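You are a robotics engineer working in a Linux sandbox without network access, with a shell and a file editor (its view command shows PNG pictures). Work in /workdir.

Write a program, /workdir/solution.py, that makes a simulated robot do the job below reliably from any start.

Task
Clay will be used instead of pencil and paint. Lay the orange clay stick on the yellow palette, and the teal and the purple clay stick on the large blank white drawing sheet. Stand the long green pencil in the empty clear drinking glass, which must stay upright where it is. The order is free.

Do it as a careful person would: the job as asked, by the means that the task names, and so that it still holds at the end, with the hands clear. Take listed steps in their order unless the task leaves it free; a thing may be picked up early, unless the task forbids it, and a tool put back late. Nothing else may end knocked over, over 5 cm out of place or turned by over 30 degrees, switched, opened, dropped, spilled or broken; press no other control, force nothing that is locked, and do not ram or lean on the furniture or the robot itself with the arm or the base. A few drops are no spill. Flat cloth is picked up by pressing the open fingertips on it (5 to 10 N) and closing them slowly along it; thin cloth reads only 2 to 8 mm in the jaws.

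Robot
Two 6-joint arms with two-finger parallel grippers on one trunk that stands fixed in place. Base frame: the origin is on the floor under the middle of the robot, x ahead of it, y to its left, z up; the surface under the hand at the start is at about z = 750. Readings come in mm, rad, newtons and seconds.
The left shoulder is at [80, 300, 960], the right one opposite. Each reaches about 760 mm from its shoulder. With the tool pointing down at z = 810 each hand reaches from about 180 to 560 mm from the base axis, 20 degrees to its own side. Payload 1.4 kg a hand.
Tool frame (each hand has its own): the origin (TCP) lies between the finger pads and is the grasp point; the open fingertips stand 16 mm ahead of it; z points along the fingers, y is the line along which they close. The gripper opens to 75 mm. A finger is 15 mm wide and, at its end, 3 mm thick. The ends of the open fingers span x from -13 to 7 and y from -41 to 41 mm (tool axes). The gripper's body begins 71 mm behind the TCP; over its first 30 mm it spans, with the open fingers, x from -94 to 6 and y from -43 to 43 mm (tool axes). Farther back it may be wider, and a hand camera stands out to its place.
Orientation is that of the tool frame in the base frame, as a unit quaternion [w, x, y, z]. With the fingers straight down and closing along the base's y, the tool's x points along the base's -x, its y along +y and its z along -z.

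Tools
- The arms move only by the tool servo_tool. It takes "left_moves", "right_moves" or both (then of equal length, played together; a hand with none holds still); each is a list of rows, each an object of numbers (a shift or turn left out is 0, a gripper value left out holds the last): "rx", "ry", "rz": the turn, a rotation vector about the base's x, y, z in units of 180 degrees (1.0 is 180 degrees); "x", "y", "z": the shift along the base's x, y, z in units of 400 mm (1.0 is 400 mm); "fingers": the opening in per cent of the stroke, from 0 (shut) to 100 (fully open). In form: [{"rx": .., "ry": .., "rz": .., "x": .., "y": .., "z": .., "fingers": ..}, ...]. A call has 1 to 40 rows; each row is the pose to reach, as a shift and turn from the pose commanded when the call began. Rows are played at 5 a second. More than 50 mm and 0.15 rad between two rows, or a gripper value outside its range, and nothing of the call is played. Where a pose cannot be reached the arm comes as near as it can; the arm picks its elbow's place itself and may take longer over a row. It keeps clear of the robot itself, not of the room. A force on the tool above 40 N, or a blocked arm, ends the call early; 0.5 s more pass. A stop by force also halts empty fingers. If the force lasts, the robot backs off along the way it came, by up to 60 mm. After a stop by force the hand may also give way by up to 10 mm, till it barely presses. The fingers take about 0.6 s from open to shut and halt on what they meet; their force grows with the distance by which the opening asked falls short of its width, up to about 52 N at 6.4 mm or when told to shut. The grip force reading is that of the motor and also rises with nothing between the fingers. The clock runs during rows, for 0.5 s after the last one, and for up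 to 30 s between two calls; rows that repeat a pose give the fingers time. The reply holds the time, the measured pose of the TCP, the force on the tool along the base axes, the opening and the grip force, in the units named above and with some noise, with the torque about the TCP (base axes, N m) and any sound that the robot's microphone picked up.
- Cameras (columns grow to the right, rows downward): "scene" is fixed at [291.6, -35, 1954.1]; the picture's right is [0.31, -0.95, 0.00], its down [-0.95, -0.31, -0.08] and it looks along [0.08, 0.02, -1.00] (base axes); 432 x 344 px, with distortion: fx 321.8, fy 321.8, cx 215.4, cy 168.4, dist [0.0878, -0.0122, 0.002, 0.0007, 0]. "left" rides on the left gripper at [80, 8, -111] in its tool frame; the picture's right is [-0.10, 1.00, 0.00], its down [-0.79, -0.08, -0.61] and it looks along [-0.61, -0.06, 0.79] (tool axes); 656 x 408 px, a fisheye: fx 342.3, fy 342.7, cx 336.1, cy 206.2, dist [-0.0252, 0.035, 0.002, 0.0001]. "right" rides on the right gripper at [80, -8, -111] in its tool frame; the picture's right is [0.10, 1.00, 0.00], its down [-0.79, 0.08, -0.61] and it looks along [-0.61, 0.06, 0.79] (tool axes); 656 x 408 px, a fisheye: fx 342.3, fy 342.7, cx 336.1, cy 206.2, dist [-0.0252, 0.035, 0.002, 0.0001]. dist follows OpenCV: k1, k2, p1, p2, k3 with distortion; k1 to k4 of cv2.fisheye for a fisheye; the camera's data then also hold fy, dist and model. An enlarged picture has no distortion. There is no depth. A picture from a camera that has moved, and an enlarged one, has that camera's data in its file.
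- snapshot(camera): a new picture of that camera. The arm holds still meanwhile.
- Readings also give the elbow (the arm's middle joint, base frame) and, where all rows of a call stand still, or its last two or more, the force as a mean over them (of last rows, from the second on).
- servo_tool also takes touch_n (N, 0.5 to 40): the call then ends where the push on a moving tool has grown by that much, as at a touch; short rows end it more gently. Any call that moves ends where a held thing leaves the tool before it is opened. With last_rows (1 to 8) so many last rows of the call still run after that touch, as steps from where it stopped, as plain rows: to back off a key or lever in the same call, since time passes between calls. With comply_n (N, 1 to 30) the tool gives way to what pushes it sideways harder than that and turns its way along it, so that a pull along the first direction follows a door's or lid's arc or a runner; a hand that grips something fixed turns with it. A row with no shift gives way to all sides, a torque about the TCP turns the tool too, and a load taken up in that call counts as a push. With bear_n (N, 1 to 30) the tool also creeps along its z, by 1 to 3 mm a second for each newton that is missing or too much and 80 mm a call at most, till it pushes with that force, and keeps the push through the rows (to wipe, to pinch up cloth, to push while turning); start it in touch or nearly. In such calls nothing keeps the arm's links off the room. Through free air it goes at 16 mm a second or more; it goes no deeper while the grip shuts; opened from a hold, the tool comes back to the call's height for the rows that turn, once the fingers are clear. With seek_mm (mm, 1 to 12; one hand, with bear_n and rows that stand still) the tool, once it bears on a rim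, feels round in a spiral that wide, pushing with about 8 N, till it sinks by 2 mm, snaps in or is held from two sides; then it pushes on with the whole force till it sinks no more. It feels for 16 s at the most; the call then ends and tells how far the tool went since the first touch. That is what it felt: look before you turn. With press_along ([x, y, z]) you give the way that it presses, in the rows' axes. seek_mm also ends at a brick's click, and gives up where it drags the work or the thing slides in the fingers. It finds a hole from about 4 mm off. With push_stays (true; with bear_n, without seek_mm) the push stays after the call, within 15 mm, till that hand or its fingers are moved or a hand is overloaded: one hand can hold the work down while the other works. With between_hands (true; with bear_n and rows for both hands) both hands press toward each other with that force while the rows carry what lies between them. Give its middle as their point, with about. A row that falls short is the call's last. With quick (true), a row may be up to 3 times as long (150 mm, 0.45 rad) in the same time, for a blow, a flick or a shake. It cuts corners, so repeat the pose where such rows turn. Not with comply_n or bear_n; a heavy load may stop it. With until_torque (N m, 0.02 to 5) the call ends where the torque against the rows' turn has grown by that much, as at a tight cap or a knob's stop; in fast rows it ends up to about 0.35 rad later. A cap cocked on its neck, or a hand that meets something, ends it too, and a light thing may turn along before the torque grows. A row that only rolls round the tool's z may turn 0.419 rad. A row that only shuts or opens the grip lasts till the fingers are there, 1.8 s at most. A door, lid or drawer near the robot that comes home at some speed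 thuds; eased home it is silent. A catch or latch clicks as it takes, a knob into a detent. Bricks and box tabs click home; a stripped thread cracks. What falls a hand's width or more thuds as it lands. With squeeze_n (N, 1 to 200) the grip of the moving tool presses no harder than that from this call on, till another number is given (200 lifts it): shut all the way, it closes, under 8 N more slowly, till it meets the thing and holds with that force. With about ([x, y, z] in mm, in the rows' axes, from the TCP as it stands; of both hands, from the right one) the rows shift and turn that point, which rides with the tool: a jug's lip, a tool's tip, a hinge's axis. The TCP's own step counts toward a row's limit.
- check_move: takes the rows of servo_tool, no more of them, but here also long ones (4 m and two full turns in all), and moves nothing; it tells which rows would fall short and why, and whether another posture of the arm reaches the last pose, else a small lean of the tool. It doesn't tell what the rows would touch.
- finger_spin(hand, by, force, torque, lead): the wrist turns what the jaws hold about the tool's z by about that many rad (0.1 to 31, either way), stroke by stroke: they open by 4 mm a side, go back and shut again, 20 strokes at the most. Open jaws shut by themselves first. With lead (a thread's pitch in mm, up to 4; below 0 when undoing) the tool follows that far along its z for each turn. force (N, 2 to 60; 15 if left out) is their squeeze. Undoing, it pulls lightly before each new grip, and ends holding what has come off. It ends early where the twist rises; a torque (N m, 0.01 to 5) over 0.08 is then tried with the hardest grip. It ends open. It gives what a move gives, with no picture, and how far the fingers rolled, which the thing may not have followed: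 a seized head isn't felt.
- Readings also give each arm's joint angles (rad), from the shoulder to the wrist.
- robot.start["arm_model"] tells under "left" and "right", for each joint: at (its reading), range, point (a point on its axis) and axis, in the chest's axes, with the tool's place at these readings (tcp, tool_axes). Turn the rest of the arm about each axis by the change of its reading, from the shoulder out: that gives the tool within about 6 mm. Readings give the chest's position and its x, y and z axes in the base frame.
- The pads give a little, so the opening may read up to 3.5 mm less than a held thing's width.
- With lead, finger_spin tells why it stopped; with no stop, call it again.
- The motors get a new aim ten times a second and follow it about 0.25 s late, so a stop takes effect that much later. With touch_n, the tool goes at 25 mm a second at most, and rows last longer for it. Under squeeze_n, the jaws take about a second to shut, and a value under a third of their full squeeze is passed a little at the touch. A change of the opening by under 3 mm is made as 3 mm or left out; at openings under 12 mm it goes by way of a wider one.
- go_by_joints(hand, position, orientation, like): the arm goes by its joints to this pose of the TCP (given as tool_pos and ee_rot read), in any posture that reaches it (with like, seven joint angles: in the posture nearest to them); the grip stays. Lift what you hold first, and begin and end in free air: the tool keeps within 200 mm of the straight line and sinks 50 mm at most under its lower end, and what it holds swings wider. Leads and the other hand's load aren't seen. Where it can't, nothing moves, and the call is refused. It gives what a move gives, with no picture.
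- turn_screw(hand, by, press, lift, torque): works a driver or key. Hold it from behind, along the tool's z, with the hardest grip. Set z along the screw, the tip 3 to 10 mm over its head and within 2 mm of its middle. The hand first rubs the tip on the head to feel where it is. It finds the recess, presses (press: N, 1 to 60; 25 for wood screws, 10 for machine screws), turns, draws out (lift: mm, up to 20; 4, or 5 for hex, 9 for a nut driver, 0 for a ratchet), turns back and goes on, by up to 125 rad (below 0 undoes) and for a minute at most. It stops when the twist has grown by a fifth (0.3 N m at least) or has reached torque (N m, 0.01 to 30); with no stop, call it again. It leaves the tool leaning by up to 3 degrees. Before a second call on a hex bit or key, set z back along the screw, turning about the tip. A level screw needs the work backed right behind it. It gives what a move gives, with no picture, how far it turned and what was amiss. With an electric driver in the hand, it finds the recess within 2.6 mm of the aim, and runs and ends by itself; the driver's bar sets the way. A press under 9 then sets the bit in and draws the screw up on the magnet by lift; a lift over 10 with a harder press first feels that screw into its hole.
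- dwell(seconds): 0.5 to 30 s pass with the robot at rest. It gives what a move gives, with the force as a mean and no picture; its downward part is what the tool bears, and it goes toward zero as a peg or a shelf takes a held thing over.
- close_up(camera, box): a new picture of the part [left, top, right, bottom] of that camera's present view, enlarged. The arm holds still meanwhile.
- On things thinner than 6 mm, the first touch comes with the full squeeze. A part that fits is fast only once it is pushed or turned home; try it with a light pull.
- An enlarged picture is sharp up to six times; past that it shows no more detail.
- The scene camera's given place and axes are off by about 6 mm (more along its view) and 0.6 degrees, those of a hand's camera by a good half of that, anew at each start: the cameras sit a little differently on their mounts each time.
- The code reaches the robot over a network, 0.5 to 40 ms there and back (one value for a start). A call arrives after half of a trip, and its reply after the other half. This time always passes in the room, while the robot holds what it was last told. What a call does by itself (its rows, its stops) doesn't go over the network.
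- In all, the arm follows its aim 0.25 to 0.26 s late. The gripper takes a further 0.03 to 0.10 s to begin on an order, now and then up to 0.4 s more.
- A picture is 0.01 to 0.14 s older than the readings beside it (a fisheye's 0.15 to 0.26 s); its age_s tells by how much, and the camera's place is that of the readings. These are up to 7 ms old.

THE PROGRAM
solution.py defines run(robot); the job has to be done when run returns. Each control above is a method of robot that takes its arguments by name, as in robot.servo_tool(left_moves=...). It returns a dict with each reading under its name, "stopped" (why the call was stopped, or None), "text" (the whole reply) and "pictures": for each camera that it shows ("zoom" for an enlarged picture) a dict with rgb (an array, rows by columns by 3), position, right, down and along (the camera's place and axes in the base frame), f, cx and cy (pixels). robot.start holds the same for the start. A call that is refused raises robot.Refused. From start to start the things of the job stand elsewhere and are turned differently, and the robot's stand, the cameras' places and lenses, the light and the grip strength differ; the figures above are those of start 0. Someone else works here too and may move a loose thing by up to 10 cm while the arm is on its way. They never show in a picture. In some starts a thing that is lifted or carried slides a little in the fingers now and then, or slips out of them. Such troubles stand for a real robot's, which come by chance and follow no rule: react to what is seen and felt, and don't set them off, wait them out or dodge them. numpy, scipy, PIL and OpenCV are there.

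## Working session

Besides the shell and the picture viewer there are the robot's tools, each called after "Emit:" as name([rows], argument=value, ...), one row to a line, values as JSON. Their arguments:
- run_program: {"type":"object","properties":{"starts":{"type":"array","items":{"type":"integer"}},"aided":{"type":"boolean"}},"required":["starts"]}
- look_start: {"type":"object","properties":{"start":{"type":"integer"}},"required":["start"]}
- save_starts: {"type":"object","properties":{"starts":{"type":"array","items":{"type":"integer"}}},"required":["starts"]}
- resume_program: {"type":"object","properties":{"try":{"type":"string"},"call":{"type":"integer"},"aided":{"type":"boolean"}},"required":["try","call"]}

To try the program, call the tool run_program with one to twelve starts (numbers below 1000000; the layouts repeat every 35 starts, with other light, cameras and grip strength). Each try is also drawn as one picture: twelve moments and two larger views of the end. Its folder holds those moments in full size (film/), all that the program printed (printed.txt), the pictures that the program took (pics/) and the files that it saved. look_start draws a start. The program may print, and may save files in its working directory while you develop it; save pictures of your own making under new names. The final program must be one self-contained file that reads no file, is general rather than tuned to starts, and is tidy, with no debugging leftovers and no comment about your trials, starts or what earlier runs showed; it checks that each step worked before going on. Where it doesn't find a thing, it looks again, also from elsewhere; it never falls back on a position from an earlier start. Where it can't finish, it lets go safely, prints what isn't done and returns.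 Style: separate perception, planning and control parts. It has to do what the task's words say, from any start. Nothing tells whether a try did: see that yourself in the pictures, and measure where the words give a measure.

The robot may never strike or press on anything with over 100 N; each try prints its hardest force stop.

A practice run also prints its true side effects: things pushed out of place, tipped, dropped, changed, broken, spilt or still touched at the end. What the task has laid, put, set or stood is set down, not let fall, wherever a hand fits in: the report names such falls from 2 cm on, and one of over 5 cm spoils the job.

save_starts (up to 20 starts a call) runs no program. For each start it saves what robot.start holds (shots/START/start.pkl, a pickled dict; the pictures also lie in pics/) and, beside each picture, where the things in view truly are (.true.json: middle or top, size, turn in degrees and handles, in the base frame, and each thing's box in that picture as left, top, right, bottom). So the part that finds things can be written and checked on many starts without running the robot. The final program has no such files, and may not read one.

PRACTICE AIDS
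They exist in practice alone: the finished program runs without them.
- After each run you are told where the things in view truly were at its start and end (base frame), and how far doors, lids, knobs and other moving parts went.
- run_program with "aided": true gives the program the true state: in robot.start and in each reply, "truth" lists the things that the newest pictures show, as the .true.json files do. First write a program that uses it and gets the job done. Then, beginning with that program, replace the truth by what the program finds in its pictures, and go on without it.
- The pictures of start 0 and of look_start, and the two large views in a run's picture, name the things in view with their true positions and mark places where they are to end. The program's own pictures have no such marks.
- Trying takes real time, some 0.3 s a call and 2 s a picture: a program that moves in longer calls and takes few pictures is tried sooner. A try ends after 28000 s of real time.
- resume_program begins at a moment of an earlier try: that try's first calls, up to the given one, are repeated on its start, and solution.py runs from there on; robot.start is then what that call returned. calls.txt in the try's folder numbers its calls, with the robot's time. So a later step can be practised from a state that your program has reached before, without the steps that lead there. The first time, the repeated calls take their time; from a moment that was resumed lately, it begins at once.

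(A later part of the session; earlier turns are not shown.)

```bash
cd /workdir && cat src/10_perception.py
```

```text
# ---------------------------------------------------------------- perception

# Lowest and highest hue in degrees, and lowest saturation, once the table is made white.
COLOURS = {"orange": (10, 42, 0.5), "teal": (160, 200, 0.38), "purple": (248, 295, 0.3),
           "green": (105, 160, 0.3), "upright green": (78, 160, 0.22), "yellow": (48, 75, 0.35)}
SHEET_SLOPE = 0.002
WORKSPACE = ((100.0, -600.0), (860.0, 760.0))


class Picture:
    """A white-balanced camera picture with its geometry and a mask of what the robot itself hides."""

    def __init__(self, data, shift=0.0):
        self.position = np.array(data["position"], float) + shift
        self.axes = np.array([data["right"], data["down"], data["along"]], float)
        self.focal = np.array([data["f"], data.get("fy", data["f"])])
        self.middle = np.array([data["cx"], data["cy"]])
        self.fisheye = data.get("model") == "fisheye"
        self.dist = np.array(data.get("dist", np.zeros(5)), float)
        rgb = np.asarray(data["rgb"], np.float32)
        lightness = rgb.min(2)
        white = np.median(rgb[lightness >= np.percentile(lightness, 75)], 0)
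        self.rgb = rgb / np.maximum(white, 1)
        self.size = np.array(rgb.shape[1::-1])
        self.hidden = np.zeros(rgb.shape[:2], np.uint8)

    def project(self, points):
        local = (points - self.position) @ self.axes.T
        k = self.dist
        if self.fisheye:
            angle = np.arctan2(norm(local[..., :2]), local[..., 2])[..., None]
            flat = unit(local[..., :2]) * angle * np.polyval([*k[::-1], 1], angle ** 2)
        else:
            flat = local[..., :2] / np.maximum(local[..., 2:], 1e-3)
            square = np.minimum((flat ** 2).sum(-1, keepdims=True), 2.0)
            skew = k[[3, 2]]
            flat = flat * (np.polyval([k[4], k[1], k[0], 1], square) + 2 * (flat @ skew)[..., None]) + square * skew
        return np.clip(self.middle + self.focal * flat, -1e4, 1e4)

    def shows(self, points, border=0):
        pixels = self.project(points)
        return ((pixels >= border) & (pixels <= self.size - 1 - border)).all(-1)

    def box_at(self, pixel, zoom):
        """The part of the picture round that pixel, as close_up takes it."""
        size = self.size / zoom
        low = np.clip(pixel - size / 2, 0, self.size - size)
        return [int(v) for v in (*low, *(low + size))]

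    def hide_balls(self, centres, radii):
        sizes = radii * self.focal[0] / np.maximum((centres - self.position) @ self.axes[2], 50)
        for pixel, size in zip(self.project(centres), sizes):
            cv2.circle(self.hidden, (int(pixel[0]), int(pixel[1])), int(size), 1, -1)

    def outline(self, points):
        hull = cv2.convexHull(self.project(points).astype(np.int32))
        return cv2.fillConvexPoly(np.zeros_like(self.hidden), hull, 1)

    def hide_gripper(self, parts):
        """Hide the dark pixels on and near the given convex parts."""
        near = cv2.dilate(np.max([self.outline(part) for part in parts], 0), np.ones((31, 31), np.uint8))
        smooth = cv2.blur(self.rgb, (3, 3))
        dark = (smooth.max(2) < 0.6) & (np.ptp(smooth, axis=2) < 0.14)
        self.hidden |= cv2.dilate(near & dark, np.ones((5, 5), np.uint8))


def colour_mask(rgb, colour, sheen=0.0):
    """Where the picture has that colour, which a sheen may have made paler by the given share."""
    low, high, saturation = COLOURS[colour]
    hue, sat, value = cv2.split(cv2.cvtColor(rgb, cv2.COLOR_RGB2HSV))
    return (hue > low) & (hue < high) & (sat > saturation * (1 - sheen)) & (value > 0.25)


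def disc(radius):
    return cv2.getStructuringElement(cv2.MORPH_ELLIPSE, (2 * int(round(radius)) + 1,) * 2)


def blank_mask(rgb):
    """Where the surface is as white as the table or the sheet."""
    smooth = cv2.blur(rgb, (3, 3))
    return (smooth.min(2) > 0.72) & (np.ptp(smooth, axis=2) < 0.12)


def onto_plane(camera, points, z):
    """Where the camera's rays through the points meet a level plane."""
    return camera + (points - camera) * (z - camera[2]) / (points[..., 2:] - camera[2])


class TopView:
    """A level plane seen from above, pieced together from pictures."""

    def __init__(self, low, high, z, step):
        self.grid, self.step = Grid(np.array([low[0], low[1], z], float), step), step
        self.shape = tuple(np.ceil((np.array(high[:2]) - low[:2]) / step).astype(int))
        self.rgb = np.ones(self.shape + (3,), np.float32)
        self.slope = np.zeros(self.shape + (2,), np.float32)
        self.weight = np.zeros(self.shape, np.float32)

    @classmethod
    def around(cls, point, half, step, picture):
        view = cls(point - half, point + half, point[2], step)
        view.add(picture)
        return view

    @property
    def seen(self):
        return self.weight > 0

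    def sees(self, points):
        return self.grid.sample(self.seen, points)

    def points(self, mask):
        return self.grid.point(np.argwhere(mask))

    def mask(self, colour):
        return colour_mask(self.rgb, colour) & self.seen

    def add(self, picture):
        """Take over the cells that lie nearer to the middle of this picture than of the earlier ones."""
        cells = np.moveaxis(np.indices(self.shape), 0, -1)
        shown = cells[::8, ::8][picture.shows(self.grid.point(cells[::8, ::8]))]
        if not len(shown):
            return
        window = tuple(slice(max(low - 8, 0), high + 9) for low, high in zip(shown.min(0), shown.max(0)))
        pixels = picture.project(self.grid.point(cells[window])).astype(np.float32)
        rgb = cv2.remap(picture.rgb, pixels, None, cv2.INTER_LINEAR, borderMode=cv2.BORDER_REPLICATE)
        clear = cv2.remap(1 - picture.hidden, pixels, None, cv2.INTER_NEAREST) > 0
        inside = np.minimum(pixels, picture.size - 1 - pixels).min(-1)
        weight = np.minimum(cv2.distanceTransform(clear.astype(np.uint8), cv2.DIST_L2, 3), inside - 1)
        better = weight > self.weight[window]
        self.rgb[window][better], self.weight[window][better] = rgb[better], weight[better]
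        self.slope[window][better] = self._faint_slope(rgb, weight > 0)[better]

    def _faint_slope(self, rgb, valid):
        """The relative change of brightness per mm on white surfaces, zero elsewhere."""
        light = cv2.GaussianBlur(np.log(rgb[..., :2].mean(2) + 0.01), (0, 0), 2.0 / self.step)
        plain = cv2.erode((blank_mask(rgb) & valid).astype(np.uint8), disc(6 / self.step))
        return np.stack(np.gradient(light, self.step), -1) * plain[..., None]


def bar_kernel(length, width, angle, step):
    """Weights for the inside of a turned rectangle and for a band round it."""
    half = int((length / 2 + 12) / step)
    offsets = Grid(np.array([-half, -half, 0]) * step, step).point(np.moveaxis(np.indices((2 * half + 1,) * 2), 0, -1))
    distance = Bar(np.zeros(3), heading(angle), (length, width)).distance(offsets)
    return [(part / part.sum()).astype(np.float32) for part in (distance <= 0, (distance > 4) & (distance < 10))]


def match_bar(mask, seen, length, width, angle, step):
    """Score and cell of the rectangle that the mask fills best and overflows least."""
    inside, band = bar_kernel(length, width, angle, step)
    filled = mask.astype(np.float32)
    evidence = filled - 0.5 * (seen & ~mask).astype(np.float32)
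    score = (cv2.filter2D(evidence, -1, inside, borderType=cv2.BORDER_CONSTANT)
             - cv2.filter2D(filled, -1, 1.5 * band, borderType=cv2.BORDER_CONSTANT))
    return score.max(), np.array(np.unravel_index(score.argmax(), score.shape))


def main_axis(points):
    return np.linalg.eigh(np.cov(points.T))[1][:, -1]


def coloured_length(size):
    return PENCIL_GREEN if size == PENCIL_SIZE else size[0]


def find_bar(view, colour, least_score=0.5):
    """The stick of that colour, lying flat or on edge, or the pencil for green."""
    sizes = [PENCIL_SIZE] if colour == "green" else [STICK_SIZE, STICK_ON_EDGE]
    length, mask = coloured_length(sizes[0]), view.mask(colour)
    labels, _ = ndimage.label(cv2.dilate(mask.astype(np.uint8), disc(2 / view.step)))
    best, pad = (least_score, None), int(0.6 * length / view.step)
    for label, box in enumerate(ndimage.find_objects(labels), 1):
        cells = np.argwhere((labels[box] == label) & mask[box])
        if not 0.2 < len(cells) * view.step ** 2 / (length * sizes[0][1]) < 5:
            continue
        window = tuple(slice(max(side.start - pad, 0), side.stop + pad) for side in box)
        angles = azimuth_of(main_axis(cells)) + np.radians([0, 1.5, -1.5, 4, -4, 8, -8, 15, -15, 25, -25, 40, -40])
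        for size, angle in product(sizes, angles):
            score, cell = match_bar(mask[window], view.seen[window], length, size[1], angle, view.step)
            if score > best[0]:
                best = (score, Bar(view.grid.point(cell + [side.start for side in window]), heading(angle), size))
    return best[1] and fit_bar(view, view.points(mask), best[1])


def fit_bar(view, points, rough):
    """The bar that fits the coloured points, placed by its visible ends."""
    length = coloured_length(rough.size)
    points = points[replace(rough, size=(1.1 * length, rough.size[1])).distance(points) < 5]
    centre, axis = points.mean(0), main_axis(points)
    ends = [centre + sign * axis * np.percentile(sign * (points - centre) @ axis, 99.5) for sign in (1, -1)]
    ends = [end for end in ends if view.sees(end + 6 * unit(end - centre))]
    if ends:
        centre = np.mean([end - unit(end - centre) * length / 2 for end in ends], 0)
    return Bar(centre, axis, rough.size)


def coloured_corners(bar):
    """Points on the edges of the bar's coloured part; the pencil is round, the sticks' edges are blunt."""
    angles = (np.arange(8) + 0.5) * np.pi / 4
    section = np.clip(heading(angles)[:, :2] * (1.05 if bar.size == PENCIL_SIZE else 2.2), -1, 1) * bar.size[1:] / 2
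    across = unit(np.cross(UP, bar.axis))
    rings = bar.at(np.linspace(-0.5, 0.5, 5) * coloured_length(bar.size))
    return (rings[:, None] + section @ [across, np.cross(bar.axis, across)]).reshape(-1, 3)


def patch_extent(picture, colour, expected):
    """Directions, how far the coloured patch near the expected outline reaches in them, and where it is cut off."""
    near = cv2.dilate(expected, disc(30)) > picture.hidden
    mask = colour_mask(cv2.blur(picture.rgb, (3, 3)), colour, sheen=0.55 if colour == "green" else 0.3) & near
    labels, count = ndimage.label(cv2.morphologyEx(mask.astype(np.uint8), cv2.MORPH_OPEN, disc(1)))
    votes = np.bincount(labels.ravel(), cv2.blur(expected.astype(np.float32), (31, 31)).ravel() + 0.01)
    pixels = np.argwhere(labels == 1 + votes[1:].argmax())[:, ::-1] if count else []
    if len(pixels) < 0.2 * (expected > picture.hidden).sum() + 30:
        return None
    corners = cv2.approxPolyDP(cv2.convexHull(pixels.astype(np.int32)), 1.0, True)[:, 0]
    sides = np.roll(corners, -1, 0) - corners
    long = norm(sides) > 25
    all_round = heading(np.arange(24) * np.pi / 12)[:, :2]
    directions = np.vstack([all_round, unit(sides[long] @ [[0, -1], [1, 0]])])
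    touched = np.vstack([pixels[(pixels @ all_round.T).argmax(0)], (corners + sides // 2)[long]])
    room = cv2.distanceTransform(np.pad(near, 1).astype(np.uint8), cv2.DIST_L2, 3)[1:-1, 1:-1]
    return directions, (pixels @ directions.T).max(0) + 0.5, room[touched[:, 1], touched[:, 0]] < 4


def fit_outline(picture, colour, bar, along):
    """The bar as a hand's camera shows it from close by, or None if no patch near the given bar has its outline.

    The hand's true tilt and height are not well known, so the bar may lie higher and aslant to that camera.
    The result is levelled about the point that lies so far along its axis.
    """
    extent = patch_extent(picture, colour, picture.outline(coloured_corners(bar)))
    if not extent:
        return None
    directions, reach, cut_off = extent
    spread = np.array([25.0, 25.0, 5.0, 0.3, 0.06, 1.0])

    def changed(shift, yaw, slope):
        axis = unit(heading(azimuth_of(bar.axis) + yaw) + slope * UP)
        return Bar(bar.at(along) + shift - along * axis, axis, bar.size)

    def misses(values):
        *shift, yaw, slope, blur = values * spread
        excess = (picture.project(coloured_corners(changed(shift, yaw, slope))) @ directions.T).max(0) + blur - reach
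        return np.r_[np.where(cut_off, np.minimum(excess, 0), excess) / 2.5, values]

    best = least_squares(misses, np.zeros(len(spread)), loss="soft_l1", f_scale=1.5)
    *shift, yaw, _, _ = best.x * spread
    return changed(shift, yaw, 0.0) if (best.fun ** 2).sum() < 45 else None


def find_pencil_end(picture, pencil):
    """The lower end of the green of a pencil that is held roughly as given, its axis pointing down."""
    expected = pencil.at(PENCIL_GREEN / 2)
    view = TopView.around(expected, 110, 0.7, picture)
    mask = view.mask("upright green")
    shaft = onto_plane(picture.position, pencil.at(np.linspace(-0.5, 0.5, 12) * PENCIL_GREEN), expected[2])
    labels, count = ndimage.label(cv2.dilate(mask.astype(np.uint8), disc(1.5 / view.step)))
    blobs = [view.points((labels == label) & mask) for label in range(1, count + 1)]
    blobs = [blob for blob in blobs if len(blob) * view.step ** 2 > 30]
    if not blobs:
        return None
    blob = min(blobs, key=lambda points: norm(points[:, None] - shaft).min(1).mean() - np.sqrt(len(points)) * view.step)
    along = (blob - shaft[0]) @ unit(blob.mean(0) - shaft[0] + shaft[-1] - shaft[0])
    end = blob[along > np.percentile(along, 99) - 0.8 * PENCIL_SIZE[1]].mean(0)
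    return end if norm(end - expected) < 60 else None


def pencil_stands_in(view, glass):
    """Whether green leans over the glass's rim, and reaches no farther out than a pencil that stands in it."""
    mask = view.mask("upright green")
    labels, _ = ndimage.label(cv2.dilate(mask.astype(np.uint8), disc(5 / view.step)))
    touching = np.unique(view.grid.sample(labels, glass.rim_points(64)))
    distances = norm(view.points(mask & np.isin(labels, touching[touching > 0])) - glass.rim)
    return len(distances) * view.step ** 2 > 60 and distances.max() < 3 * glass.radius


def is_free(view, stick, colour):
    """Whether the surface round the place meant for a held stick looks like its goal: yellow, or white."""
    cells = view.grid.point(np.moveaxis(np.indices(view.shape), 0, -1))
    held = cv2.dilate(view.mask(colour).astype(np.uint8), disc(4 / view.step)) > 0
    near = (stick.distance(cells) < 20) & view.seen & ~held
    if GOALS[colour] == "palette":
        fitting = view.mask("yellow")
    else:
        fitting = (view.rgb.min(2) > 0.35) & (np.ptp(view.rgb, axis=2) < 0.2)
    return (near & ~fitting).sum() <= 0.15 * near.sum()


def area_of(view, mask, z):
    mask = np.pad(mask > 0, 1)
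    depth = (ndimage.distance_transform_edt(mask) - ndimage.distance_transform_edt(~mask))[1:-1, 1:-1]
    return Area(Grid(view.grid.corner * LEVEL + z * UP, view.step), depth * view.step)


def find_palette(view):
    yellow = cv2.morphologyEx(view.mask("yellow").astype(np.uint8), cv2.MORPH_CLOSE, disc(3 / view.step))
    labels, count = ndimage.label(yellow)
    if not count:
        return None
    mask = (labels == 1 + np.bincount(labels.ravel())[1:].argmax()).astype(np.uint8)
    mask = ndimage.binary_fill_holes(cv2.morphologyEx(mask, cv2.MORPH_CLOSE, disc(13 / view.step)))
    palette = area_of(view, mask, TABLE_Z + PALETTE_HEIGHT)
    return palette if palette.depth.max() > 55 else None


def find_clutter(view):
    """Low things that a fingertip should not come down on: the palette and whatever is large and dark."""
    solid = ((view.rgb.max(2) < 0.5) & view.seen) | view.mask("yellow")
    return area_of(view, cv2.morphologyEx(solid.astype(np.uint8), cv2.MORPH_OPEN, disc(8 / view.step)), TABLE_Z)


def ridges(layer, axis, apart=3):
    """How far each cell rises above both its neighbours along that axis."""
    return np.maximum(layer - np.maximum(np.maximum(np.roll(layer, apart, axis), np.roll(layer, -apart, axis)), 0), 0)


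def sheet_scores(slope, marked, allowed, angle, step):
    """For sheets turned by the angle: how well the edges stand out, on a grid turned likewise, and its mapping."""
    side = int(np.hypot(*marked.shape))
    along, across = heading(angle)[:2], heading(angle + np.pi / 2)[:2]
    mapping = np.column_stack([along, across, (np.array(marked.shape) - 1) / 2 - (along + across) * (side - 1) / 2])

    def turned(layer, box, outside=0.0):
        layer = cv2.warpAffine(layer.astype(np.float32), mapping[::-1][:, [1, 0, 2]], (side, side),
                               flags=cv2.INTER_LINEAR | cv2.WARP_INVERSE_MAP, borderValue=outside)
        return cv2.blur(layer, box[::-1])

    length, width = (int(round(size / step / 2)) for size in SHEET_SIZE)
    ends = turned(np.clip(slope @ along / SHEET_SLOPE, -1, 1), (2, 2 * width))
    sides = turned(np.clip(slope @ across / SHEET_SLOPE, -1, 1), (2 * length, 2))
    edges = np.stack([np.roll(ridges(ends, 0), length, 0), np.roll(ridges(-ends, 0), -length, 0),
                      np.roll(ridges(sides, 1), width, 1), np.roll(ridges(-sides, 1), -width, 1)])
    clutter = turned(marked, (2 * length, 2 * width), outside=1.0)
    score = (edges.sum(0) - 0.7 * edges.max(0)) / 3.3 - np.maximum(clutter - 0.08, 0)
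    return score * turned(allowed, (1, 1)), mapping


def find_sheet(view, among, least_score=0.16):
    """The blank rectangle of the sheet's size, not far from the given point, that is brighter than the table."""
    grid = Grid(view.grid.corner * LEVEL + TABLE_Z * UP, 2 * view.step)
    slope, marked = cv2.blur(view.slope, (3, 3))[::2, ::2], (view.seen & ~blank_mask(view.rgb))[::2, ::2]
    points = grid.point(np.moveaxis(np.indices(marked.shape), 0, -1))
    allowed = norm((points - among) * LEVEL) < 380
    best = (least_score, None)
    for angle in np.radians(np.arange(0, 180, 1.5)):
        scores, mapping = sheet_scores(slope, marked, allowed, angle, grid.step)
        cell = np.unravel_index(scores.argmax(), scores.shape)
        if scores[cell] > best[0]:
            best = (scores[cell], Bar(grid.point(mapping @ [*cell, 1]), heading(angle), SHEET_SIZE))
    return best[1] and Area(grid, -best[1].distance(points))


def find_glass(view, least_score=0.55):
    """The glass, whose rim shows as a thin dark ring in a top view at the rim's height."""
    light = view.rgb.mean(2)
    around = cv2.morphologyEx(light, cv2.MORPH_CLOSE, disc(3.5 / view.step))
    line = np.clip((1 - light / np.maximum(around, 0.4)) / 0.25, 0, 1) * view.seen
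    half = int((GLASS_RADIUS + 12) / view.step)
    radii = np.hypot(*np.mgrid[-half:half + 1, -half:half + 1]) * view.step
    best = (least_score, None)
    for radius in GLASS_RADIUS + np.array([-3.0, -2.0, -1.0, 0.0, 1.0]):
        ring = np.clip(1.2 - abs(radii - radius) / max(view.step, 1.0), 0, 1).astype(np.float32)
        beside = (abs(abs(radii - radius) - 6) < 2).astype(np.float32)
        score = cv2.filter2D(line, -1, ring / ring.sum() - beside / beside.sum(), borderType=cv2.BORDER_CONSTANT)
        score /= np.maximum(cv2.filter2D(view.seen.astype(np.float32), -1, ring / ring.sum()), 0.5)
        rim = view.grid.point(np.unravel_index(score.argmax(), score.shape))
        if score.max() > best[0]:
            best = (score.max(), Vessel(rim - GLASS_HEIGHT * UP, GLASS_RADIUS, GLASS_HEIGHT, GLASS_TAPER))
    return best[1]


def find_jugs(view, camera):
    """Things of bluish glass. Their outline is centred on the point at half their height."""
    red, green, blue = cv2.split(cv2.GaussianBlur(view.rgb, (0, 0), 2 / view.step))
    tinted = (green > 1.035 * red) & (blue > 1.035 * red) & (red > 0.7 * green) & (red > 0.35) & view.seen
    solid = ndimage.binary_fill_holes(cv2.morphologyEx(tinted.astype(np.uint8), cv2.MORPH_CLOSE, disc(5 / view.step)))
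    labels, count = ndimage.label(cv2.morphologyEx(solid.astype(np.uint8), cv2.MORPH_OPEN, disc(22 / view.step)))
    middles = [onto_plane(camera, view.points(labels == label).mean(0), TABLE_Z + JUG_HEIGHT / 2)
               for label in range(1, count + 1)]
    return [Vessel(middle - JUG_HEIGHT / 2 * UP, JUG_RADIUS + JUG_HANDLE, JUG_HEIGHT) for middle in middles]


@dataclass(frozen=True)
class Scene:
    """What is known of the table. Bars go by their colour; things that were not found are left out."""
    bars: dict = field(default_factory=dict)
    areas: dict = field(default_factory=dict)
    glass: Vessel = None
    jugs: tuple = ()
    clutter: Area = None
    pencil_stands: bool = False

    @classmethod
    def read(cls, table, rims, camera):
        """From top views at the heights of the bars and of the glass's rim."""
        glass = find_glass(rims)
        stands = bool(glass) and pencil_stands_in(rims, glass)
        bars = {colour: find_bar(table, colour) for colour in GOALS if not (stands and colour == "green")}
        scene = cls({colour: bar for colour, bar in bars.items() if bar}, {}, glass,
                    find_jugs(table, camera), find_clutter(table), stands)
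        among = scene.landmarks().mean(0) if scene.bars or glass else table.points(table.seen).mean(0)
        areas = {"palette": find_palette(table), "sheet": find_sheet(table, among)}
        return replace(scene, areas={name: area for name, area in areas.items() if area})

    @property
    def complete(self):
        return all(self.has_goal(colour) and (colour in self.bars or self.is_done(colour)) for colour in GOALS)

    def filled_in(self, earlier, sightings):
        """With the goals and vessels of an earlier look, and bars seen by a hand, where none were found."""
        return replace(self, bars={**sightings, **self.bars}, areas={**earlier.areas, **self.areas},
                       glass=self.glass or earlier.glass, jugs=self.jugs or earlier.jugs)

    def covers(self, points):
        """Which of the points lie on or close to a thing of the job."""
        gaps = [bar.distance(points) - 25 for bar in self.bars.values()]
        gaps += [-area.margin(points) - 10 for area in self.areas.values()]
        gaps += [vessel.distance(points) - 50 for vessel in self.vessels()]
        return np.min([np.ones(len(points)), *gaps], 0) < 0

    def landmarks(self):
        points = [bar.centre for bar in self.bars.values()] + [area.middle for area in self.areas.values()]
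        return np.reshape(points + ([self.glass.foot] if self.glass else []), (-1, 3))

    def vessels(self):
        """The tall things, the glass with room for a pencil that leans out of it."""
        if not self.glass:
            return self.jugs
        if self.pencil_stands:
            return [*self.jugs, self.glass, Vessel(self.glass.foot, 2 * GLASS_RADIUS, GLASS_FLOOR + PENCIL_SIZE[0], 0.4)]
        return [*self.jugs, self.glass]

    def has_goal(self, colour):
        return bool(self.glass) if colour == "green" else GOALS[colour] in self.areas

    def is_done(self, colour):
        if colour == "green":
            return self.pencil_stands
        if colour not in self.bars or not self.has_goal(colour):
            return False
        return self.areas[GOALS[colour]].margin(self.bars[colour].points()).min() > STICK_SIZE[1] / 2

    def gap_to_others(self, points, colour):
        """The level distance from the other bars and from the edges of low clutter."""
        gaps = [bar.distance(points) for other, bar in self.bars.items() if other != colour]
        return np.min([abs(self.clutter.margin(points)), *gaps], 0)

    def shifted(self, shift):
        return Scene({colour: bar.shifted(shift) for colour, bar in self.bars.items()},
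                     {name: area.shifted(shift) for name, area in self.areas.items()},
                     self.glass and self.glass.shifted(shift), [jug.shifted(shift) for jug in self.jugs],
                     self.clutter.shifted(shift), self.pencil_stands)


class Eyes:
    """Takes the pictures. The scene camera's given place is corrected by a shift that the hands' cameras reveal."""

    def __init__(self, robot, hands):
        self.robot, self.hands, self.shift = robot, hands, np.zeros(3)

    @property
    def overview(self):
        return Picture(self.robot.start["pictures"]["scene"], self.shift)

    def workspace(self):
        """Points on the table that the hands may reach and the scene camera can show."""
        x, y = combinations(np.arange(WORKSPACE[0][0] + 90, WORKSPACE[1][0] - 80, 30.0),
                            np.arange(WORKSPACE[0][1] + 60, WORKSPACE[1][1] - 60, 30.0))
        points, overview = np.stack([x, y, np.full_like(x, TABLE_Z)], -1), self.overview
        behind_plate = box_distance(onto_plane(overview.position, points, PLATE[1, 2]), PLATE) < 12
        return points[overview.shows(points, border=4) & ~behind_plate]

    def _enlarge(self, pixel, zoom):
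        reply = self.robot.close_up(camera="scene", box=self.overview.box_at(pixel, zoom))
        picture = Picture(reply["pictures"]["zoom"], self.shift)
        picture.hidden |= picture.outline(np.array(list(product(*(PLATE + [[-5], [5]]).T))))
        return picture

    def _without_arms(self, picture, margin):
        for hand in self.hands:
            centres, radii = hand.balls(hand.arm.hand_balls(hand.gap))
            picture.hide_balls(centres, radii + margin)
        return picture

    def close_up(self, point, zoom):
        return self._without_arms(self._enlarge(self.overview.project(point), zoom), 8)

    def close_ups(self, points):
        """Enlarged parts of the scene camera's view that together show the points."""
        overview = self.overview
        middles = np.stack(combinations(*[[0.2, 0.5, 0.8]] * 2), -1) * overview.size
        needed = np.unique(norm((overview.project(points)[:, None] - middles) / overview.size).argmin(1))
        return [self._without_arms(self._enlarge(middle, 2.5), 14) for middle in middles[needed]]

    def from_hand(self, hand):
        picture = Picture(self.robot.snapshot(camera=hand.name)["pictures"][hand.name])
        fingers = hand.arm.finger_points(hand.gap)
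        picture.hide_gripper([hand.pose.p + finger @ hand.pose.R.T for finger in fingers])
        return picture
```

```bash
cd /workdir && cat src/20_arm.py src/21_planning.py
```

```text
# ---------------------------------------------------------------- planning: the arm

# Cuts through a finger in the tool frame: z, lowest x, highest x, thickness.
FINGER_SECTIONS = ((16, -13, 7, 3), (0, -22, 7, 7), (-16, -34, 8, 12), (-32, -46, 8, 18), (-46, -86, 9, 25),
                   (-60, -88, 10, 30))
FINGERTIP = np.array([[-13.0, 0.0, 16.0], [7.0, 0.0, 16.0]])
PINCH = np.array([-3.0, 0.0, 11.0])
# Balls along the arm: link, share of its length, radius.
ARM_BALLS = ([(0, share, 45) for share in (0.4, 0.6, 0.8)] + [(1, 0.0, 55)]
             + [(1, share, 42) for share in (0.2, 0.4, 0.6, 0.8)]
             + [(2, 0.0, 48), (2, 0.5, 45), (3, 0.0, 38), (3, 0.5, 36), (3, 1.0, 36)])
# A few balls (x, y, z, radius) that enclose the whole hand.
HAND_HULL = np.array([[-10, 0, -15, 58], [-44, 0, -70, 85], [-44, 0, -130, 45], [20, 0, -125, 30], [80, 0, -122, 35]])


class Arm:
    """Kinematics and shape of one arm.

    A posture holds the azimuth, the upper arm's dip, the elbow's bend and the wrist's pitch, swing and roll.
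    Points in the arm's vertical plane are complex numbers: radius + 1j * height.
    """

    def __init__(self, start, hand):
        model = start["arm_model"][hand]
        used = [i for i, (low, high) in enumerate(model["range"]) if high > low]
        chest = np.array(start["chest axes"]).T
        joints = np.array(model["point"])[used] @ chest.T + start["chest position"]
        axes = np.array(model["axis"])[used] @ chest.T
        tool = Pose(chest @ model["tcp"] + start["chest position"], chest @ np.array(model["tool_axes"]).T)
        self.hand = hand
        self.side = 1.0 if hand == "left" else -1.0
        self.base = joints[0] * LEVEL
        self.wrist = tool.to_tool(joints[5] + axes[5] * ((joints[4] - joints[5]) @ axes[5]))
        azimuth, wrist, pitch, _, _ = self._wrist_angles(tool)
        self.shoulder, elbow, knuckle = (joints[1:4] - self.base) @ heading(azimuth) + 1j * joints[1:4, 2]
        self.upper, self.fore = abs(elbow - self.shoulder), abs(knuckle - elbow)
        self.link = (wrist - knuckle) * np.exp(-1j * pitch)
        signs = np.sign([axes[0, 2], 1, 1, 1, -axes[4] @ tool.R[:, 0], axes[5] @ tool.R[:, 2]])
        travel = np.array(model["range"])[used] - np.array(model["at"])[used, None]
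        self.limits = np.sort(self._solve(tool)[0][:, None] + signs[:, None] * travel)

    def _wrist_angles(self, pose):
        wrist = pose.to_base(self.wrist) - self.base
        azimuth = azimuth_of(wrist)
        out, fingers = heading(azimuth), pose.R[..., 2]
        swing = np.arcsin(np.clip((fingers * np.cross(UP, out)).sum(-1), -1, 1))
        pitch = np.arctan2((fingers * out).sum(-1), -fingers[..., 2])
        hinge = out * np.cos(pitch)[..., None] + UP * np.sin(pitch)[..., None]
        roll = np.arctan2((hinge * pose.R[..., 1]).sum(-1), -(hinge * pose.R[..., 0]).sum(-1))
        return azimuth, norm(wrist[..., :2]) + 1j * wrist[..., 2], pitch, swing, roll

    def _solve(self, pose):
        azimuth, wrist, pitch, swing, roll = self._wrist_angles(pose)
        span = wrist - self.link * np.exp(1j * pitch) - self.shoulder
        cosine = (abs(span) ** 2 - self.upper ** 2 - self.fore ** 2) / (2 * self.upper * self.fore)
        bend = np.arccos(np.clip(cosine, -1, 1))
        rise = np.angle(span) + np.arctan2(self.fore * np.sin(bend), self.upper + self.fore * np.cos(bend))
        return np.stack([azimuth, -rise, bend, rise - bend - pitch, swing, roll], -1), abs(cosine) < 1

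    def posture(self, pose):
        return self._solve(pose)[0]

    def slack(self, posture):
        """The angle left to the nearest joint limit, to the stretched elbow or to the wrist's singularity."""
        to_limit = np.minimum(posture - self.limits[:, 0], self.limits[:, 1] - posture).min(-1)
        return np.minimum(to_limit, np.minimum(posture[..., 2] - 0.3, 1.4 - abs(posture[..., 4])))

    def reach(self, pose):
        """The slack at these poses; negative where they are out of reach."""
        posture, solved = self._solve(pose)
        return np.where(solved, self.slack(posture), -1.0)

    def _chain(self, posture):
        azimuth, dip, bend, flex = np.moveaxis(posture[..., :4], -1, 0)
        pitch = -dip - bend - flex
        elbow = self.shoulder + self.upper * np.exp(-1j * dip)
        knuckle = elbow + self.fore * np.exp(-1j * (dip + bend))
        wrist = knuckle + self.link * np.exp(1j * pitch)
        plane = np.stack([self.shoulder + 0 * elbow, elbow, knuckle, wrist, wrist + 70 * np.exp(1j * pitch)], -1)
        return self.base + plane.real[..., None] * heading(azimuth)[..., None, :] + plane.imag[..., None] * UP, pitch

    def pose(self, posture):
        chain, pitch = self._chain(posture)
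        R = (turn_about("z", posture[..., 0]) @ turn_about("y", -pitch) @ turn_about("x", posture[..., 4])
             @ TOOL_DOWN @ turn_about("z", posture[..., 5]))
        return Pose(chain[..., 3, :] - R @ self.wrist, R)

    @staticmethod
    def finger_points(gap):
        """For each finger, points on its faces in the tool frame."""
        return np.array([[(x, side * (gap / 2 + y), z) for z, back, front, thick in FINGER_SECTIONS for y in (0, thick)
                          for x in np.linspace(back, front, 2 + int((front - back) / 22))] for side in (-1, 1)])

    def hand_balls(self, gap, load=None):
        """Rows (x, y, z, radius) in the tool frame that outline the hand, its camera and a bar that it holds."""
        balls = [(*point, 0) for point in self.finger_points(gap).reshape(-1, 3)]
        balls += [(x, y, z, 0) for x, y, z in product(np.linspace(-98, 10, 5), (-45, 0, 45), (-62, -90))]
        balls += [(-44, 0, z, 31) for z in (-105, -135)] + [(-86, 0, -98, 16)]
        balls += [(x, self.side * x / 10, -125, 6) for x in (0, 20, 40, 60)] + [(87, self.side * 8, -122, 17)]
        if load:
            balls += [(*point, load.size[2] / 2) for point in load.points(int(load.size[0] / 12))]
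        return np.array(balls, float)

    def balls(self, posture, in_tool):
        """Centres and radii of the given balls in the tool frame, followed by balls along the arm's links."""
        chain, _ = self._chain(posture)
        pose = self.pose(posture)
        hand = pose.p[..., None, :] + in_tool[:, :3] @ np.swapaxes(pose.R, -1, -2)
        link, share, radii = np.array(ARM_BALLS).T
        first, second = chain[..., link.astype(int), :], chain[..., link.astype(int) + 1, :]
        return np.concatenate([hand, first + (second - first) * share[:, None]], -2), np.r_[in_tool[:, 3], radii]


# ---------------------------------------------------------------- planning: grips, goals and routes

MAST = Vessel(np.array([0.0, 0.0, PLATE[1, 2]]), 40.0, 1000.0)
OWN_LANE, NEAR_THINGS = 430.0, 270.0
LOW_CLUTTER = 20.0
CARRY_HEIGHT = 40.0
HIGH_HOVER, LOW_HOVER = 70.0, 14.0
PENCIL_SLIDE, PENCIL_RELEASE = PENCIL_SIZE[0] / 2 - 32.0, 50.0
STICK_SLIDES = (0.0, -8.0, 8.0, -16.0, 16.0, -24.0, 24.0)
STICK_YAWS = np.radians([0, -14, 14, -28, 28])
GRIP_PITCHES = np.radians([0, -12, -24, 12, 22, 32, 40])
GRIP_ROLLS = np.radians([0, -7, 7, -13, 13])
# The room between each finger and the bar, and what so little room costs.
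FINGER_MARGINS = ((13.0, 0.0), (9.0, 0.7), (6.0, 2.0))
ABOVE_RIM = 32.0
PARK_HEIGHT = 985.0
LEAST_SLACK = 0.05


def shortfall(value, good, bad, weight=1.0):
    """A cost that is zero at good and beyond, rises to the weight at bad, and is infinite past that."""
    return np.where(value < bad, np.inf, weight * (np.maximum(good - value, 0) / (good - bad)) ** 2)


def sight_gaps(camera, points, centres, radii):
    """For each point, by how much its line of sight to the camera misses the balls."""
    rays = unit(camera - points)[..., None, :, :]
    offsets = centres[..., None, :] - points[..., None, :, :]
    along = np.maximum((offsets * rays).sum(-1, keepdims=True), 0)
    return (norm(offsets - along * rays) - radii[:, None]).min(-2)


def tool_rotation(azimuth, pitch=0.0, roll=0.0):
    """Fingers down and the hand's camera behind them, seen along the azimuth; pitch tips the fingers forward."""
    return turn_about("z", azimuth) @ turn_about("x", roll) @ turn_about("y", -pitch) @ TOOL_DOWN


def hover(pose, distance):
    """A little higher, and drawn back along the fingers."""
    return pose.shifted(12 * UP - distance * pose.R[..., 2])


def withdrawn(pose):
    """Drawn back level from a pencil that stands in the glass."""
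    return pose.shifted(15 * UP - 75 * unit(pose.R[..., 2] * LEVEL))


@dataclass(frozen=True)
class Grip:
    """How the fingers take a bar that lies flat; the hand's camera is on the side away from the bar's axis.

    Roll and yaw keep the hand off an obstacle; the closing fingers then square the bar.
    """
    slide: float
    pitch: float
    roll: float = 0.0
    yaw: float = 0.0
    margin: float = 0.0

    def __getitem__(self, index):
        return Grip(self.slide[index], self.pitch[index], self.roll[index], self.yaw[index], self.margin[index])

    @property
    def squared(self):
        return Grip(self.slide, self.pitch)

    def opening(self, size):
        return size[1] / np.cos(self.yaw) + 22 * abs(np.tan(self.yaw)) + 2 * self.margin

    def pose(self, centre, azimuth, surface):
        """The pose with the fingertips level with the surface."""
        R = tool_rotation(azimuth + self.yaw, self.pitch, self.roll)
        p = (centre + np.asarray(self.slide)[..., None] * heading(azimuth) - R @ PINCH) * LEVEL
        return Pose(p + (surface - (R[..., 2, :] @ FINGERTIP.T).min(-1))[..., None] * UP, R)

    def load(self, size):
        """The bar in the tool frame once the fingers have squared it, its axis pointing to the longer end."""
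        bar = Bar(size[2] / 2 * UP, heading(0.0 if self.slide < 0 else np.pi), size)
        return bar.in_tool(self.squared.pose(np.zeros(3), np.array(0.0), 0.0))


@dataclass(frozen=True)
class Pick:
    cost: float
    colour: str
    hand: str
    bar: Bar
    grip: Grip
    surface: float
    clearance: float

    @property
    def pose(self):
        return self.grip.pose(self.bar.centre, azimuth_of(self.bar.axis), self.surface)

    @property
    def opening(self):
        return self.grip.opening(self.bar.size)

    @property
    def kind(self):
        return self.colour, self.hand, round(self.grip.pitch, 2)

    def taken_at(self, pose):
        return replace(self, grip=replace(self.grip, slide=(pose.to_base(PINCH) - self.bar.centre) @ self.bar.axis))

    def is_met_at(self, pose):
        """Whether fingers at that pose stand on both sides of the right part of the bar."""
        miss = pose.to_base(PINCH) - self.pose.to_base(PINCH)
        along = 6.0 if abs(self.grip.slide) > 12 else 10.0
        return (abs(miss @ np.transpose([self.bar.axis, np.cross(UP, self.bar.axis), UP]))
                < [along, max(self.grip.margin - 3, 3.5), 7.0]).all()


@dataclass(frozen=True)
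class Stance:
    """How a held pencil stands: the hand's turn round it, and its lean as a rotation vector."""
    azimuth: np.ndarray
    lean: np.ndarray

    def __getitem__(self, index):
        return Stance(self.azimuth[index], self.lean[index])

    def pose(self, load, low_end):
        across = unit(np.cross(load.axis, [0.0, 1.0, 0.0]))
        R = turn(self.lean) @ tool_rotation(self.azimuth) @ np.array([np.cross(across, load.axis), across, load.axis])
        return Pose(low_end - R @ load.at(load.size[0] / 2), R)

    def above(self, load, glass):
        return self.pose(load, glass.rim + ABOVE_RIM * UP)

    def seated(self, load, glass):
        return self.pose(load, glass.foot + GLASS_FLOOR * UP - np.cross(self.lean, 0.4 * glass.height * UP))


@dataclass(frozen=True)
class Insertion:
    cost: float
    look: Stance
    lower: Stance


@dataclass(frozen=True)
class Goal:
    cost: float
    pose: Pose


def cheapest(costs, poses):
    return Goal(costs.min(), poses[costs.argmin()]) if len(costs) and np.isfinite(costs.min()) else None


class Planner:
    """Plans for one arm while the other stands still. Till the glass is found, all below its height is solid."""

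    def __init__(self, arm, other_balls, camera, scene):
        self.arm, self.other_balls, self.camera, self.scene = arm, other_balls, camera, scene
        self.vessels, self.landmarks = [MAST, *scene.vessels()], scene.landmarks()
        self.floor = TABLE_Z + LOW_CLUTTER + (0.0 if scene.glass else GLASS_HEIGHT)

    def clearance(self, centres, radii):
        """From tall things, from the robot itself, and from the unknown space away from the job."""
        gaps = [vessel.distance(centres) for vessel in self.vessels] + [box_distance(centres, PLATE) + 8]
        gaps += [norm(centres - centre) - radius for centre, radius in zip(*self.other_balls)]
        known = [OWN_LANE - abs(centres[..., 1])] + [NEAR_THINGS - norm((centres - point)[..., :2])
                                                     for point in self.landmarks]
        return (np.min([*gaps, np.max(known, 0)], 0) - radii).min(-1)

    def clearance_at(self, poses, in_tool, wanted=True):
        """The clearance at each of the wanted poses; those out of reach have none."""
        result = np.zeros(len(poses.p))
        reached = (self.arm.reach(poses) > 0) & wanted
        if reached.any():
            result[reached] = self.clearance(*self.arm.balls(self.arm.posture(poses[reached]), in_tool))
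        return result

    def reach_cost(self, *poses):
        return shortfall(np.min([self.arm.reach(pose) for pose in poses], 0), 0.4, LEAST_SLACK, 5)

    def picks(self, colour):
        """Ways to take that bar, the cheapest first, one for each pitch and end."""
        bar, palette, picks = self.scene.bars[colour], self.scene.areas.get("palette"), {}
        surface = palette.z if palette and palette.margin(bar.centre) > 0 else TABLE_Z
        for side, yaw in product((bar, replace(bar, axis=-bar.axis)), [0.0] if colour == "green" else STICK_YAWS):
            for margin, margin_cost in FINGER_MARGINS:
                slides = [PENCIL_SLIDE, -PENCIL_SLIDE] if colour == "green" else STICK_SLIDES
                grips = Grip(*combinations(slides, GRIP_PITCHES, GRIP_ROLLS, [yaw], [margin]))
                costs, clearance = self.grip_costs(colour, side, grips, surface)
                for i in np.flatnonzero(np.isfinite(costs)):
                    kind = (grips.pitch[i], grips.slide[i] if colour == "green" else 0)
                    if kind not in picks or costs[i] + margin_cost < picks[kind].cost:
                        picks[kind] = Pick(costs[i] + margin_cost, colour, self.arm.hand, side, grips[i], surface,
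                                           clearance[i])
        return sorted(picks.values(), key=lambda pick: pick.cost)

    def grip_costs(self, colour, bar, grips, surface):
        """Costs and clearances of grips that share one opening."""
        poses, opening = grips.pose(bar.centre, azimuth_of(bar.axis), surface), grips[0].opening(bar.size)
        costs = (self.reach_cost(poses, hover(poses, HIGH_HOVER), poses.shifted(CARRY_HEIGHT * UP))
                 + (grips.pitch / 0.6) ** 2 + (grips.yaw / 0.25) ** 2
                 + ((grips.roll / 0.06) ** 2 if colour == "green" else (grips.roll / 0.09) ** 2 + (grips.slide / 16) ** 2))
        tips = [poses.to_base([x, side * (opening / 2 + 2), 16]) for x in (-13, -3, 7) for side in (-1, 1)]
        costs += shortfall(np.maximum(self.scene.gap_to_others(np.array(tips), colour).min(0), -4), 12, -4, 12)
        if grips.yaw[0]:
            ends = [poses.to_base(PINCH) + (end - grips.slide)[:, None] * heading(azimuth_of(bar.axis) + grips.yaw)
                    for end in np.linspace(-0.5, 0.5, 3) * bar.size[0]]
            room = np.min([vessel.distance(np.array(ends)).min(0) for vessel in self.vessels], 0) - bar.size[1] / 2
            costs += shortfall(room, 15, 3, 3)
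        open_to, balls = np.isfinite(costs), self.arm.hand_balls(opening)
        clearance = np.minimum(self.clearance_at(poses, balls, open_to),
                               self.clearance_at(hover(poses, LOW_HOVER), balls, open_to))
        arriving = self.clearance_at(hover(poses, HIGH_HOVER), self.arm.hand_balls(opening + 20), clearance > 4)
        return costs + shortfall(clearance, 50, 4, 14) + shortfall(arriving, 60, 12, 7), clearance

    def spot(self, pick, area):
        """The pose at which the picked bar lies on the area, well inside it and apart from other things."""
        colour, grip, size, coming_from = pick.colour, pick.grip, pick.bar.size, pick.pose
        centres = area.deep_points(18, max(area.depth.max() - 70, 35))
        index, azimuth = combinations(np.arange(len(centres)), np.radians(np.arange(0, 360, 15)))
        poses = grip.squared.pose(centres[index], azimuth, area.z)
        outline = centres[index] + np.linspace(-0.5, 0.5, 5)[:, None, None] * size[0] * heading(azimuth)
        others = [bar.distance(outline).min(0) for other, bar in self.scene.bars.items() if other != colour]
        if area.z == TABLE_Z:
            others.append(-self.scene.clutter.margin(outline).max(0))
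        costs = (self.reach_cost(poses, poses.shifted(CARRY_HEIGHT * UP))
                 + shortfall(area.margin(outline).min(0), 70, 20, 6) + sum(shortfall(gap, 50, 22, 5) for gap in others)
                 + norm(poses.p - coming_from.p) / 400 + norm(poses.turn_from(coming_from)) / 4)
        best = np.argsort(costs)[:300]
        clearance = self.clearance_at(poses[best], self.arm.hand_balls(size[1] + 18))
        return cheapest(costs[best] + shortfall(clearance, 60, 20, 8), poses[best])

    def sight_cost(self, poses, load):
        """What speaks against these poses if the scene camera is to show the pencil's low end and the rim."""
        centres, radii = self.arm.balls(self.arm.posture(poses), self.arm.hand_balls(load.size[1]))
        low_green = poses.to_base(load.at(PENCIL_GREEN / 2))[:, None]
        end_gap = sight_gaps(self.camera, low_green, centres, radii)[:, 0]
        rim_seen = (sight_gaps(self.camera, self.scene.glass.rim_points(12), centres, radii) > 14).mean(-1)
        return shortfall(end_gap, 32, 13, 5) + shortfall(rim_seen, 0.8, 0.0, 4)

    def insertion(self, load):
        """How to hold the pencil for a look at its low end, and how to lower it into the glass."""
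        glass = self.scene.glass
        azimuth, *lean = combinations(np.radians(np.arange(0, 360, 7.5)), *[np.radians([0, -6, 6])] * 2, [0.0])
        stances = Stance(azimuth, np.stack(lean, -1))
        above, seated = stances.above(load, glass), stances.seated(load, glass)
        costs = self.reach_cost(above, seated, withdrawn(seated)) + (norm(stances.lean) / 0.08) ** 2
        for poses, gap in ((above, load.size[1]), (seated, PENCIL_RELEASE), (withdrawn(seated), PENCIL_RELEASE)):
            costs += shortfall(self.clearance_at(poses, self.arm.hand_balls(gap)), 35, 8, 3)
        swing, *more = combinations(np.radians([0, -15, 15]), *[np.radians([0, -10, 10, -20, 20])] * 2, [0.0])
        more, plans = np.stack(more, -1), []
        for i in np.argsort(costs)[:min(14, np.isfinite(costs).sum())]:
            looks = Stance(azimuth[i] + swing, stances.lean[i] + more)
            poses = looks.above(load, glass)
            total = (costs[i] + self.reach_cost(poses) + self.sight_cost(poses, load) + (norm(more) / 0.22) ** 2
                     + (swing / 0.3) ** 2 + shortfall(self.clearance_at(poses, self.arm.hand_balls(0.0)), 50, 20, 3))
            if np.isfinite(total.min()):
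                plans.append(Insertion(total.min(), looks[total.argmin()], stances[i]))
        return min(plans, key=lambda plan: plan.cost, default=None)

    def finish_cost(self, pick):
        """What it costs to bring the bar to its goal after this pick."""
        if pick.colour == "green":
            plan = self.insertion(pick.grip.load(pick.bar.size))
        else:
            plan = self.spot(pick, self.scene.areas[GOALS[pick.colour]])
        return plan.cost if plan else np.inf

    def best_pick(self, colour, handicap, to_beat):
        """The pick that is cheapest together with what follows it and with its handicap."""
        best = None
        picks = [replace(pick, cost=pick.cost + handicap(pick)) for pick in self.picks(colour)]
        for pick in sorted(picks, key=lambda pick: pick.cost):
            if pick.cost >= to_beat:
                break
            cost = pick.cost + self.finish_cost(pick)
            if cost < to_beat:
                best, to_beat = replace(pick, cost=cost), cost
        return best

    def parking_poses(self, radii):
        radius, azimuth = combinations(radii, np.radians(np.arange(-80, 81, 16)))
        return Pose(self.arm.base + radius[:, None] * heading(azimuth) + PARK_HEIGHT * UP, tool_rotation(azimuth))

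    def hiding(self, poses, points):
        """The share of the points that the arm hides from the scene camera."""
        return (sight_gaps(self.camera, points, *self.arm.balls(self.arm.posture(poses), HAND_HULL)) < 12).mean(-1)

    def way_to_park(self, start, points, in_tool):
        """The route to a drawn-in pose that hides few of the points; none if the arm is as well off where it is."""
        poses = self.parking_poses([150.0, 210.0])
        hiding = self.hiding(poses, points)
        costs = (40 * hiding + abs(self.arm.posture(poses)[:, 0]) / 3 + self.reach_cost(poses) / 5
                 + shortfall(self.clearance_at(poses, in_tool), 50, 22, 3))
        parked = start.p[2] > PARK_HEIGHT - 25 and norm((start.p - self.arm.base) * LEVEL) < 230
        for i in np.argsort(costs)[:min(6, np.isfinite(costs).sum())]:
            if parked and self.hiding(start, points) <= hiding[i]:
                break
            legs = self.route(start, poses[i], in_tool)
            if legs:
                return legs
        return []

    def lookouts(self):
        """Poses from which the hand's camera overlooks the table."""
        poses = self.parking_poses([240.0, 400.0])[::2]
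        return poses[(self.arm.reach(poses) > 0.15) & (self.clearance_at(poses, self.arm.hand_balls(FULL_OPENING)) > 35)]

    def route(self, start, goal, in_tool, lift_cost=0.0):
        """Three legs of poses (up, across, down) that lead clear of everything, or None."""
        first, last = self.arm.posture(start), self.arm.posture(goal)
        share = np.linspace(0, 1, 25)[:, None]
        swept = self.arm.pose(first + (last - first) * share)
        way = goal.p - start.p
        inward = unit((self.arm.base - (start.p + goal.p) / 2) * LEVEL)
        sideways = np.cross(UP, unit(way * LEVEL))
        bulges = [np.zeros(3)] + [size * sideways for size in (60, -60, 130, -130)] + [90 * inward, 180 * inward]
        heights = [0.0] + [z for z in (830, 880, 940, 1000, 1060, 1120) if z > min(start.p[2], goal.p[2]) + 15]
        options = []
        for line, bulge, height in product((start.p + way * share, swept.p), bulges, heights):
            up, down = (max(height - end.p[2], 0) * UP for end in (start, goal))
            across = line + up + (down - up) * share + np.sin(np.pi * share) * bulge
            legs = [start.shifted(up * share[::4]), Pose(across, swept.R), goal.shifted(down * share[::-4])]
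            length = sum(norm(np.diff(leg.p, axis=0)).sum() for leg in legs)
            options.append((length + lift_cost * (across[:, 2].max() - max(start.p[2], goal.p[2])), legs))
        best = (np.inf, None)
        for cost, legs in sorted(options, key=lambda option: option[0]):
            if cost >= best[0]:
                break
            cost += self.route_risk(Pose.joined(*legs), in_tool)
            if cost < best[0]:
                best = (cost, legs)
        return best[1]

    def route_risk(self, poses, in_tool):
        """A cost, in mm of way, for coming near to things; infinite if the poses can't be followed."""
        slack, posture = self.arm.reach(poses), self.arm.posture(poses)
        if slack.min() < min(LEAST_SLACK, slack[0] - 0.01) or abs(np.diff(posture, axis=0)).max() > 0.5:
            return np.inf
        centres, radii = self.arm.balls(posture, in_tool)
        clearance = self.clearance(centres, radii)
        height = (centres[..., 2] - radii).min(-1) - self.floor
        if any(gap.min() < min(least, gap[0] - 3, gap[-1] - 3) for gap, least in ((clearance, 20), (height, 12))):
            return np.inf
        risk = sum((np.maximum(lack, 0)) ** 2 for lack in ((55 - clearance) / 15, (0.2 - slack) / 0.1, (16 - height) / 5))
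        return risk[1:] @ norm(np.diff(centres, axis=0)).max(-1)
```

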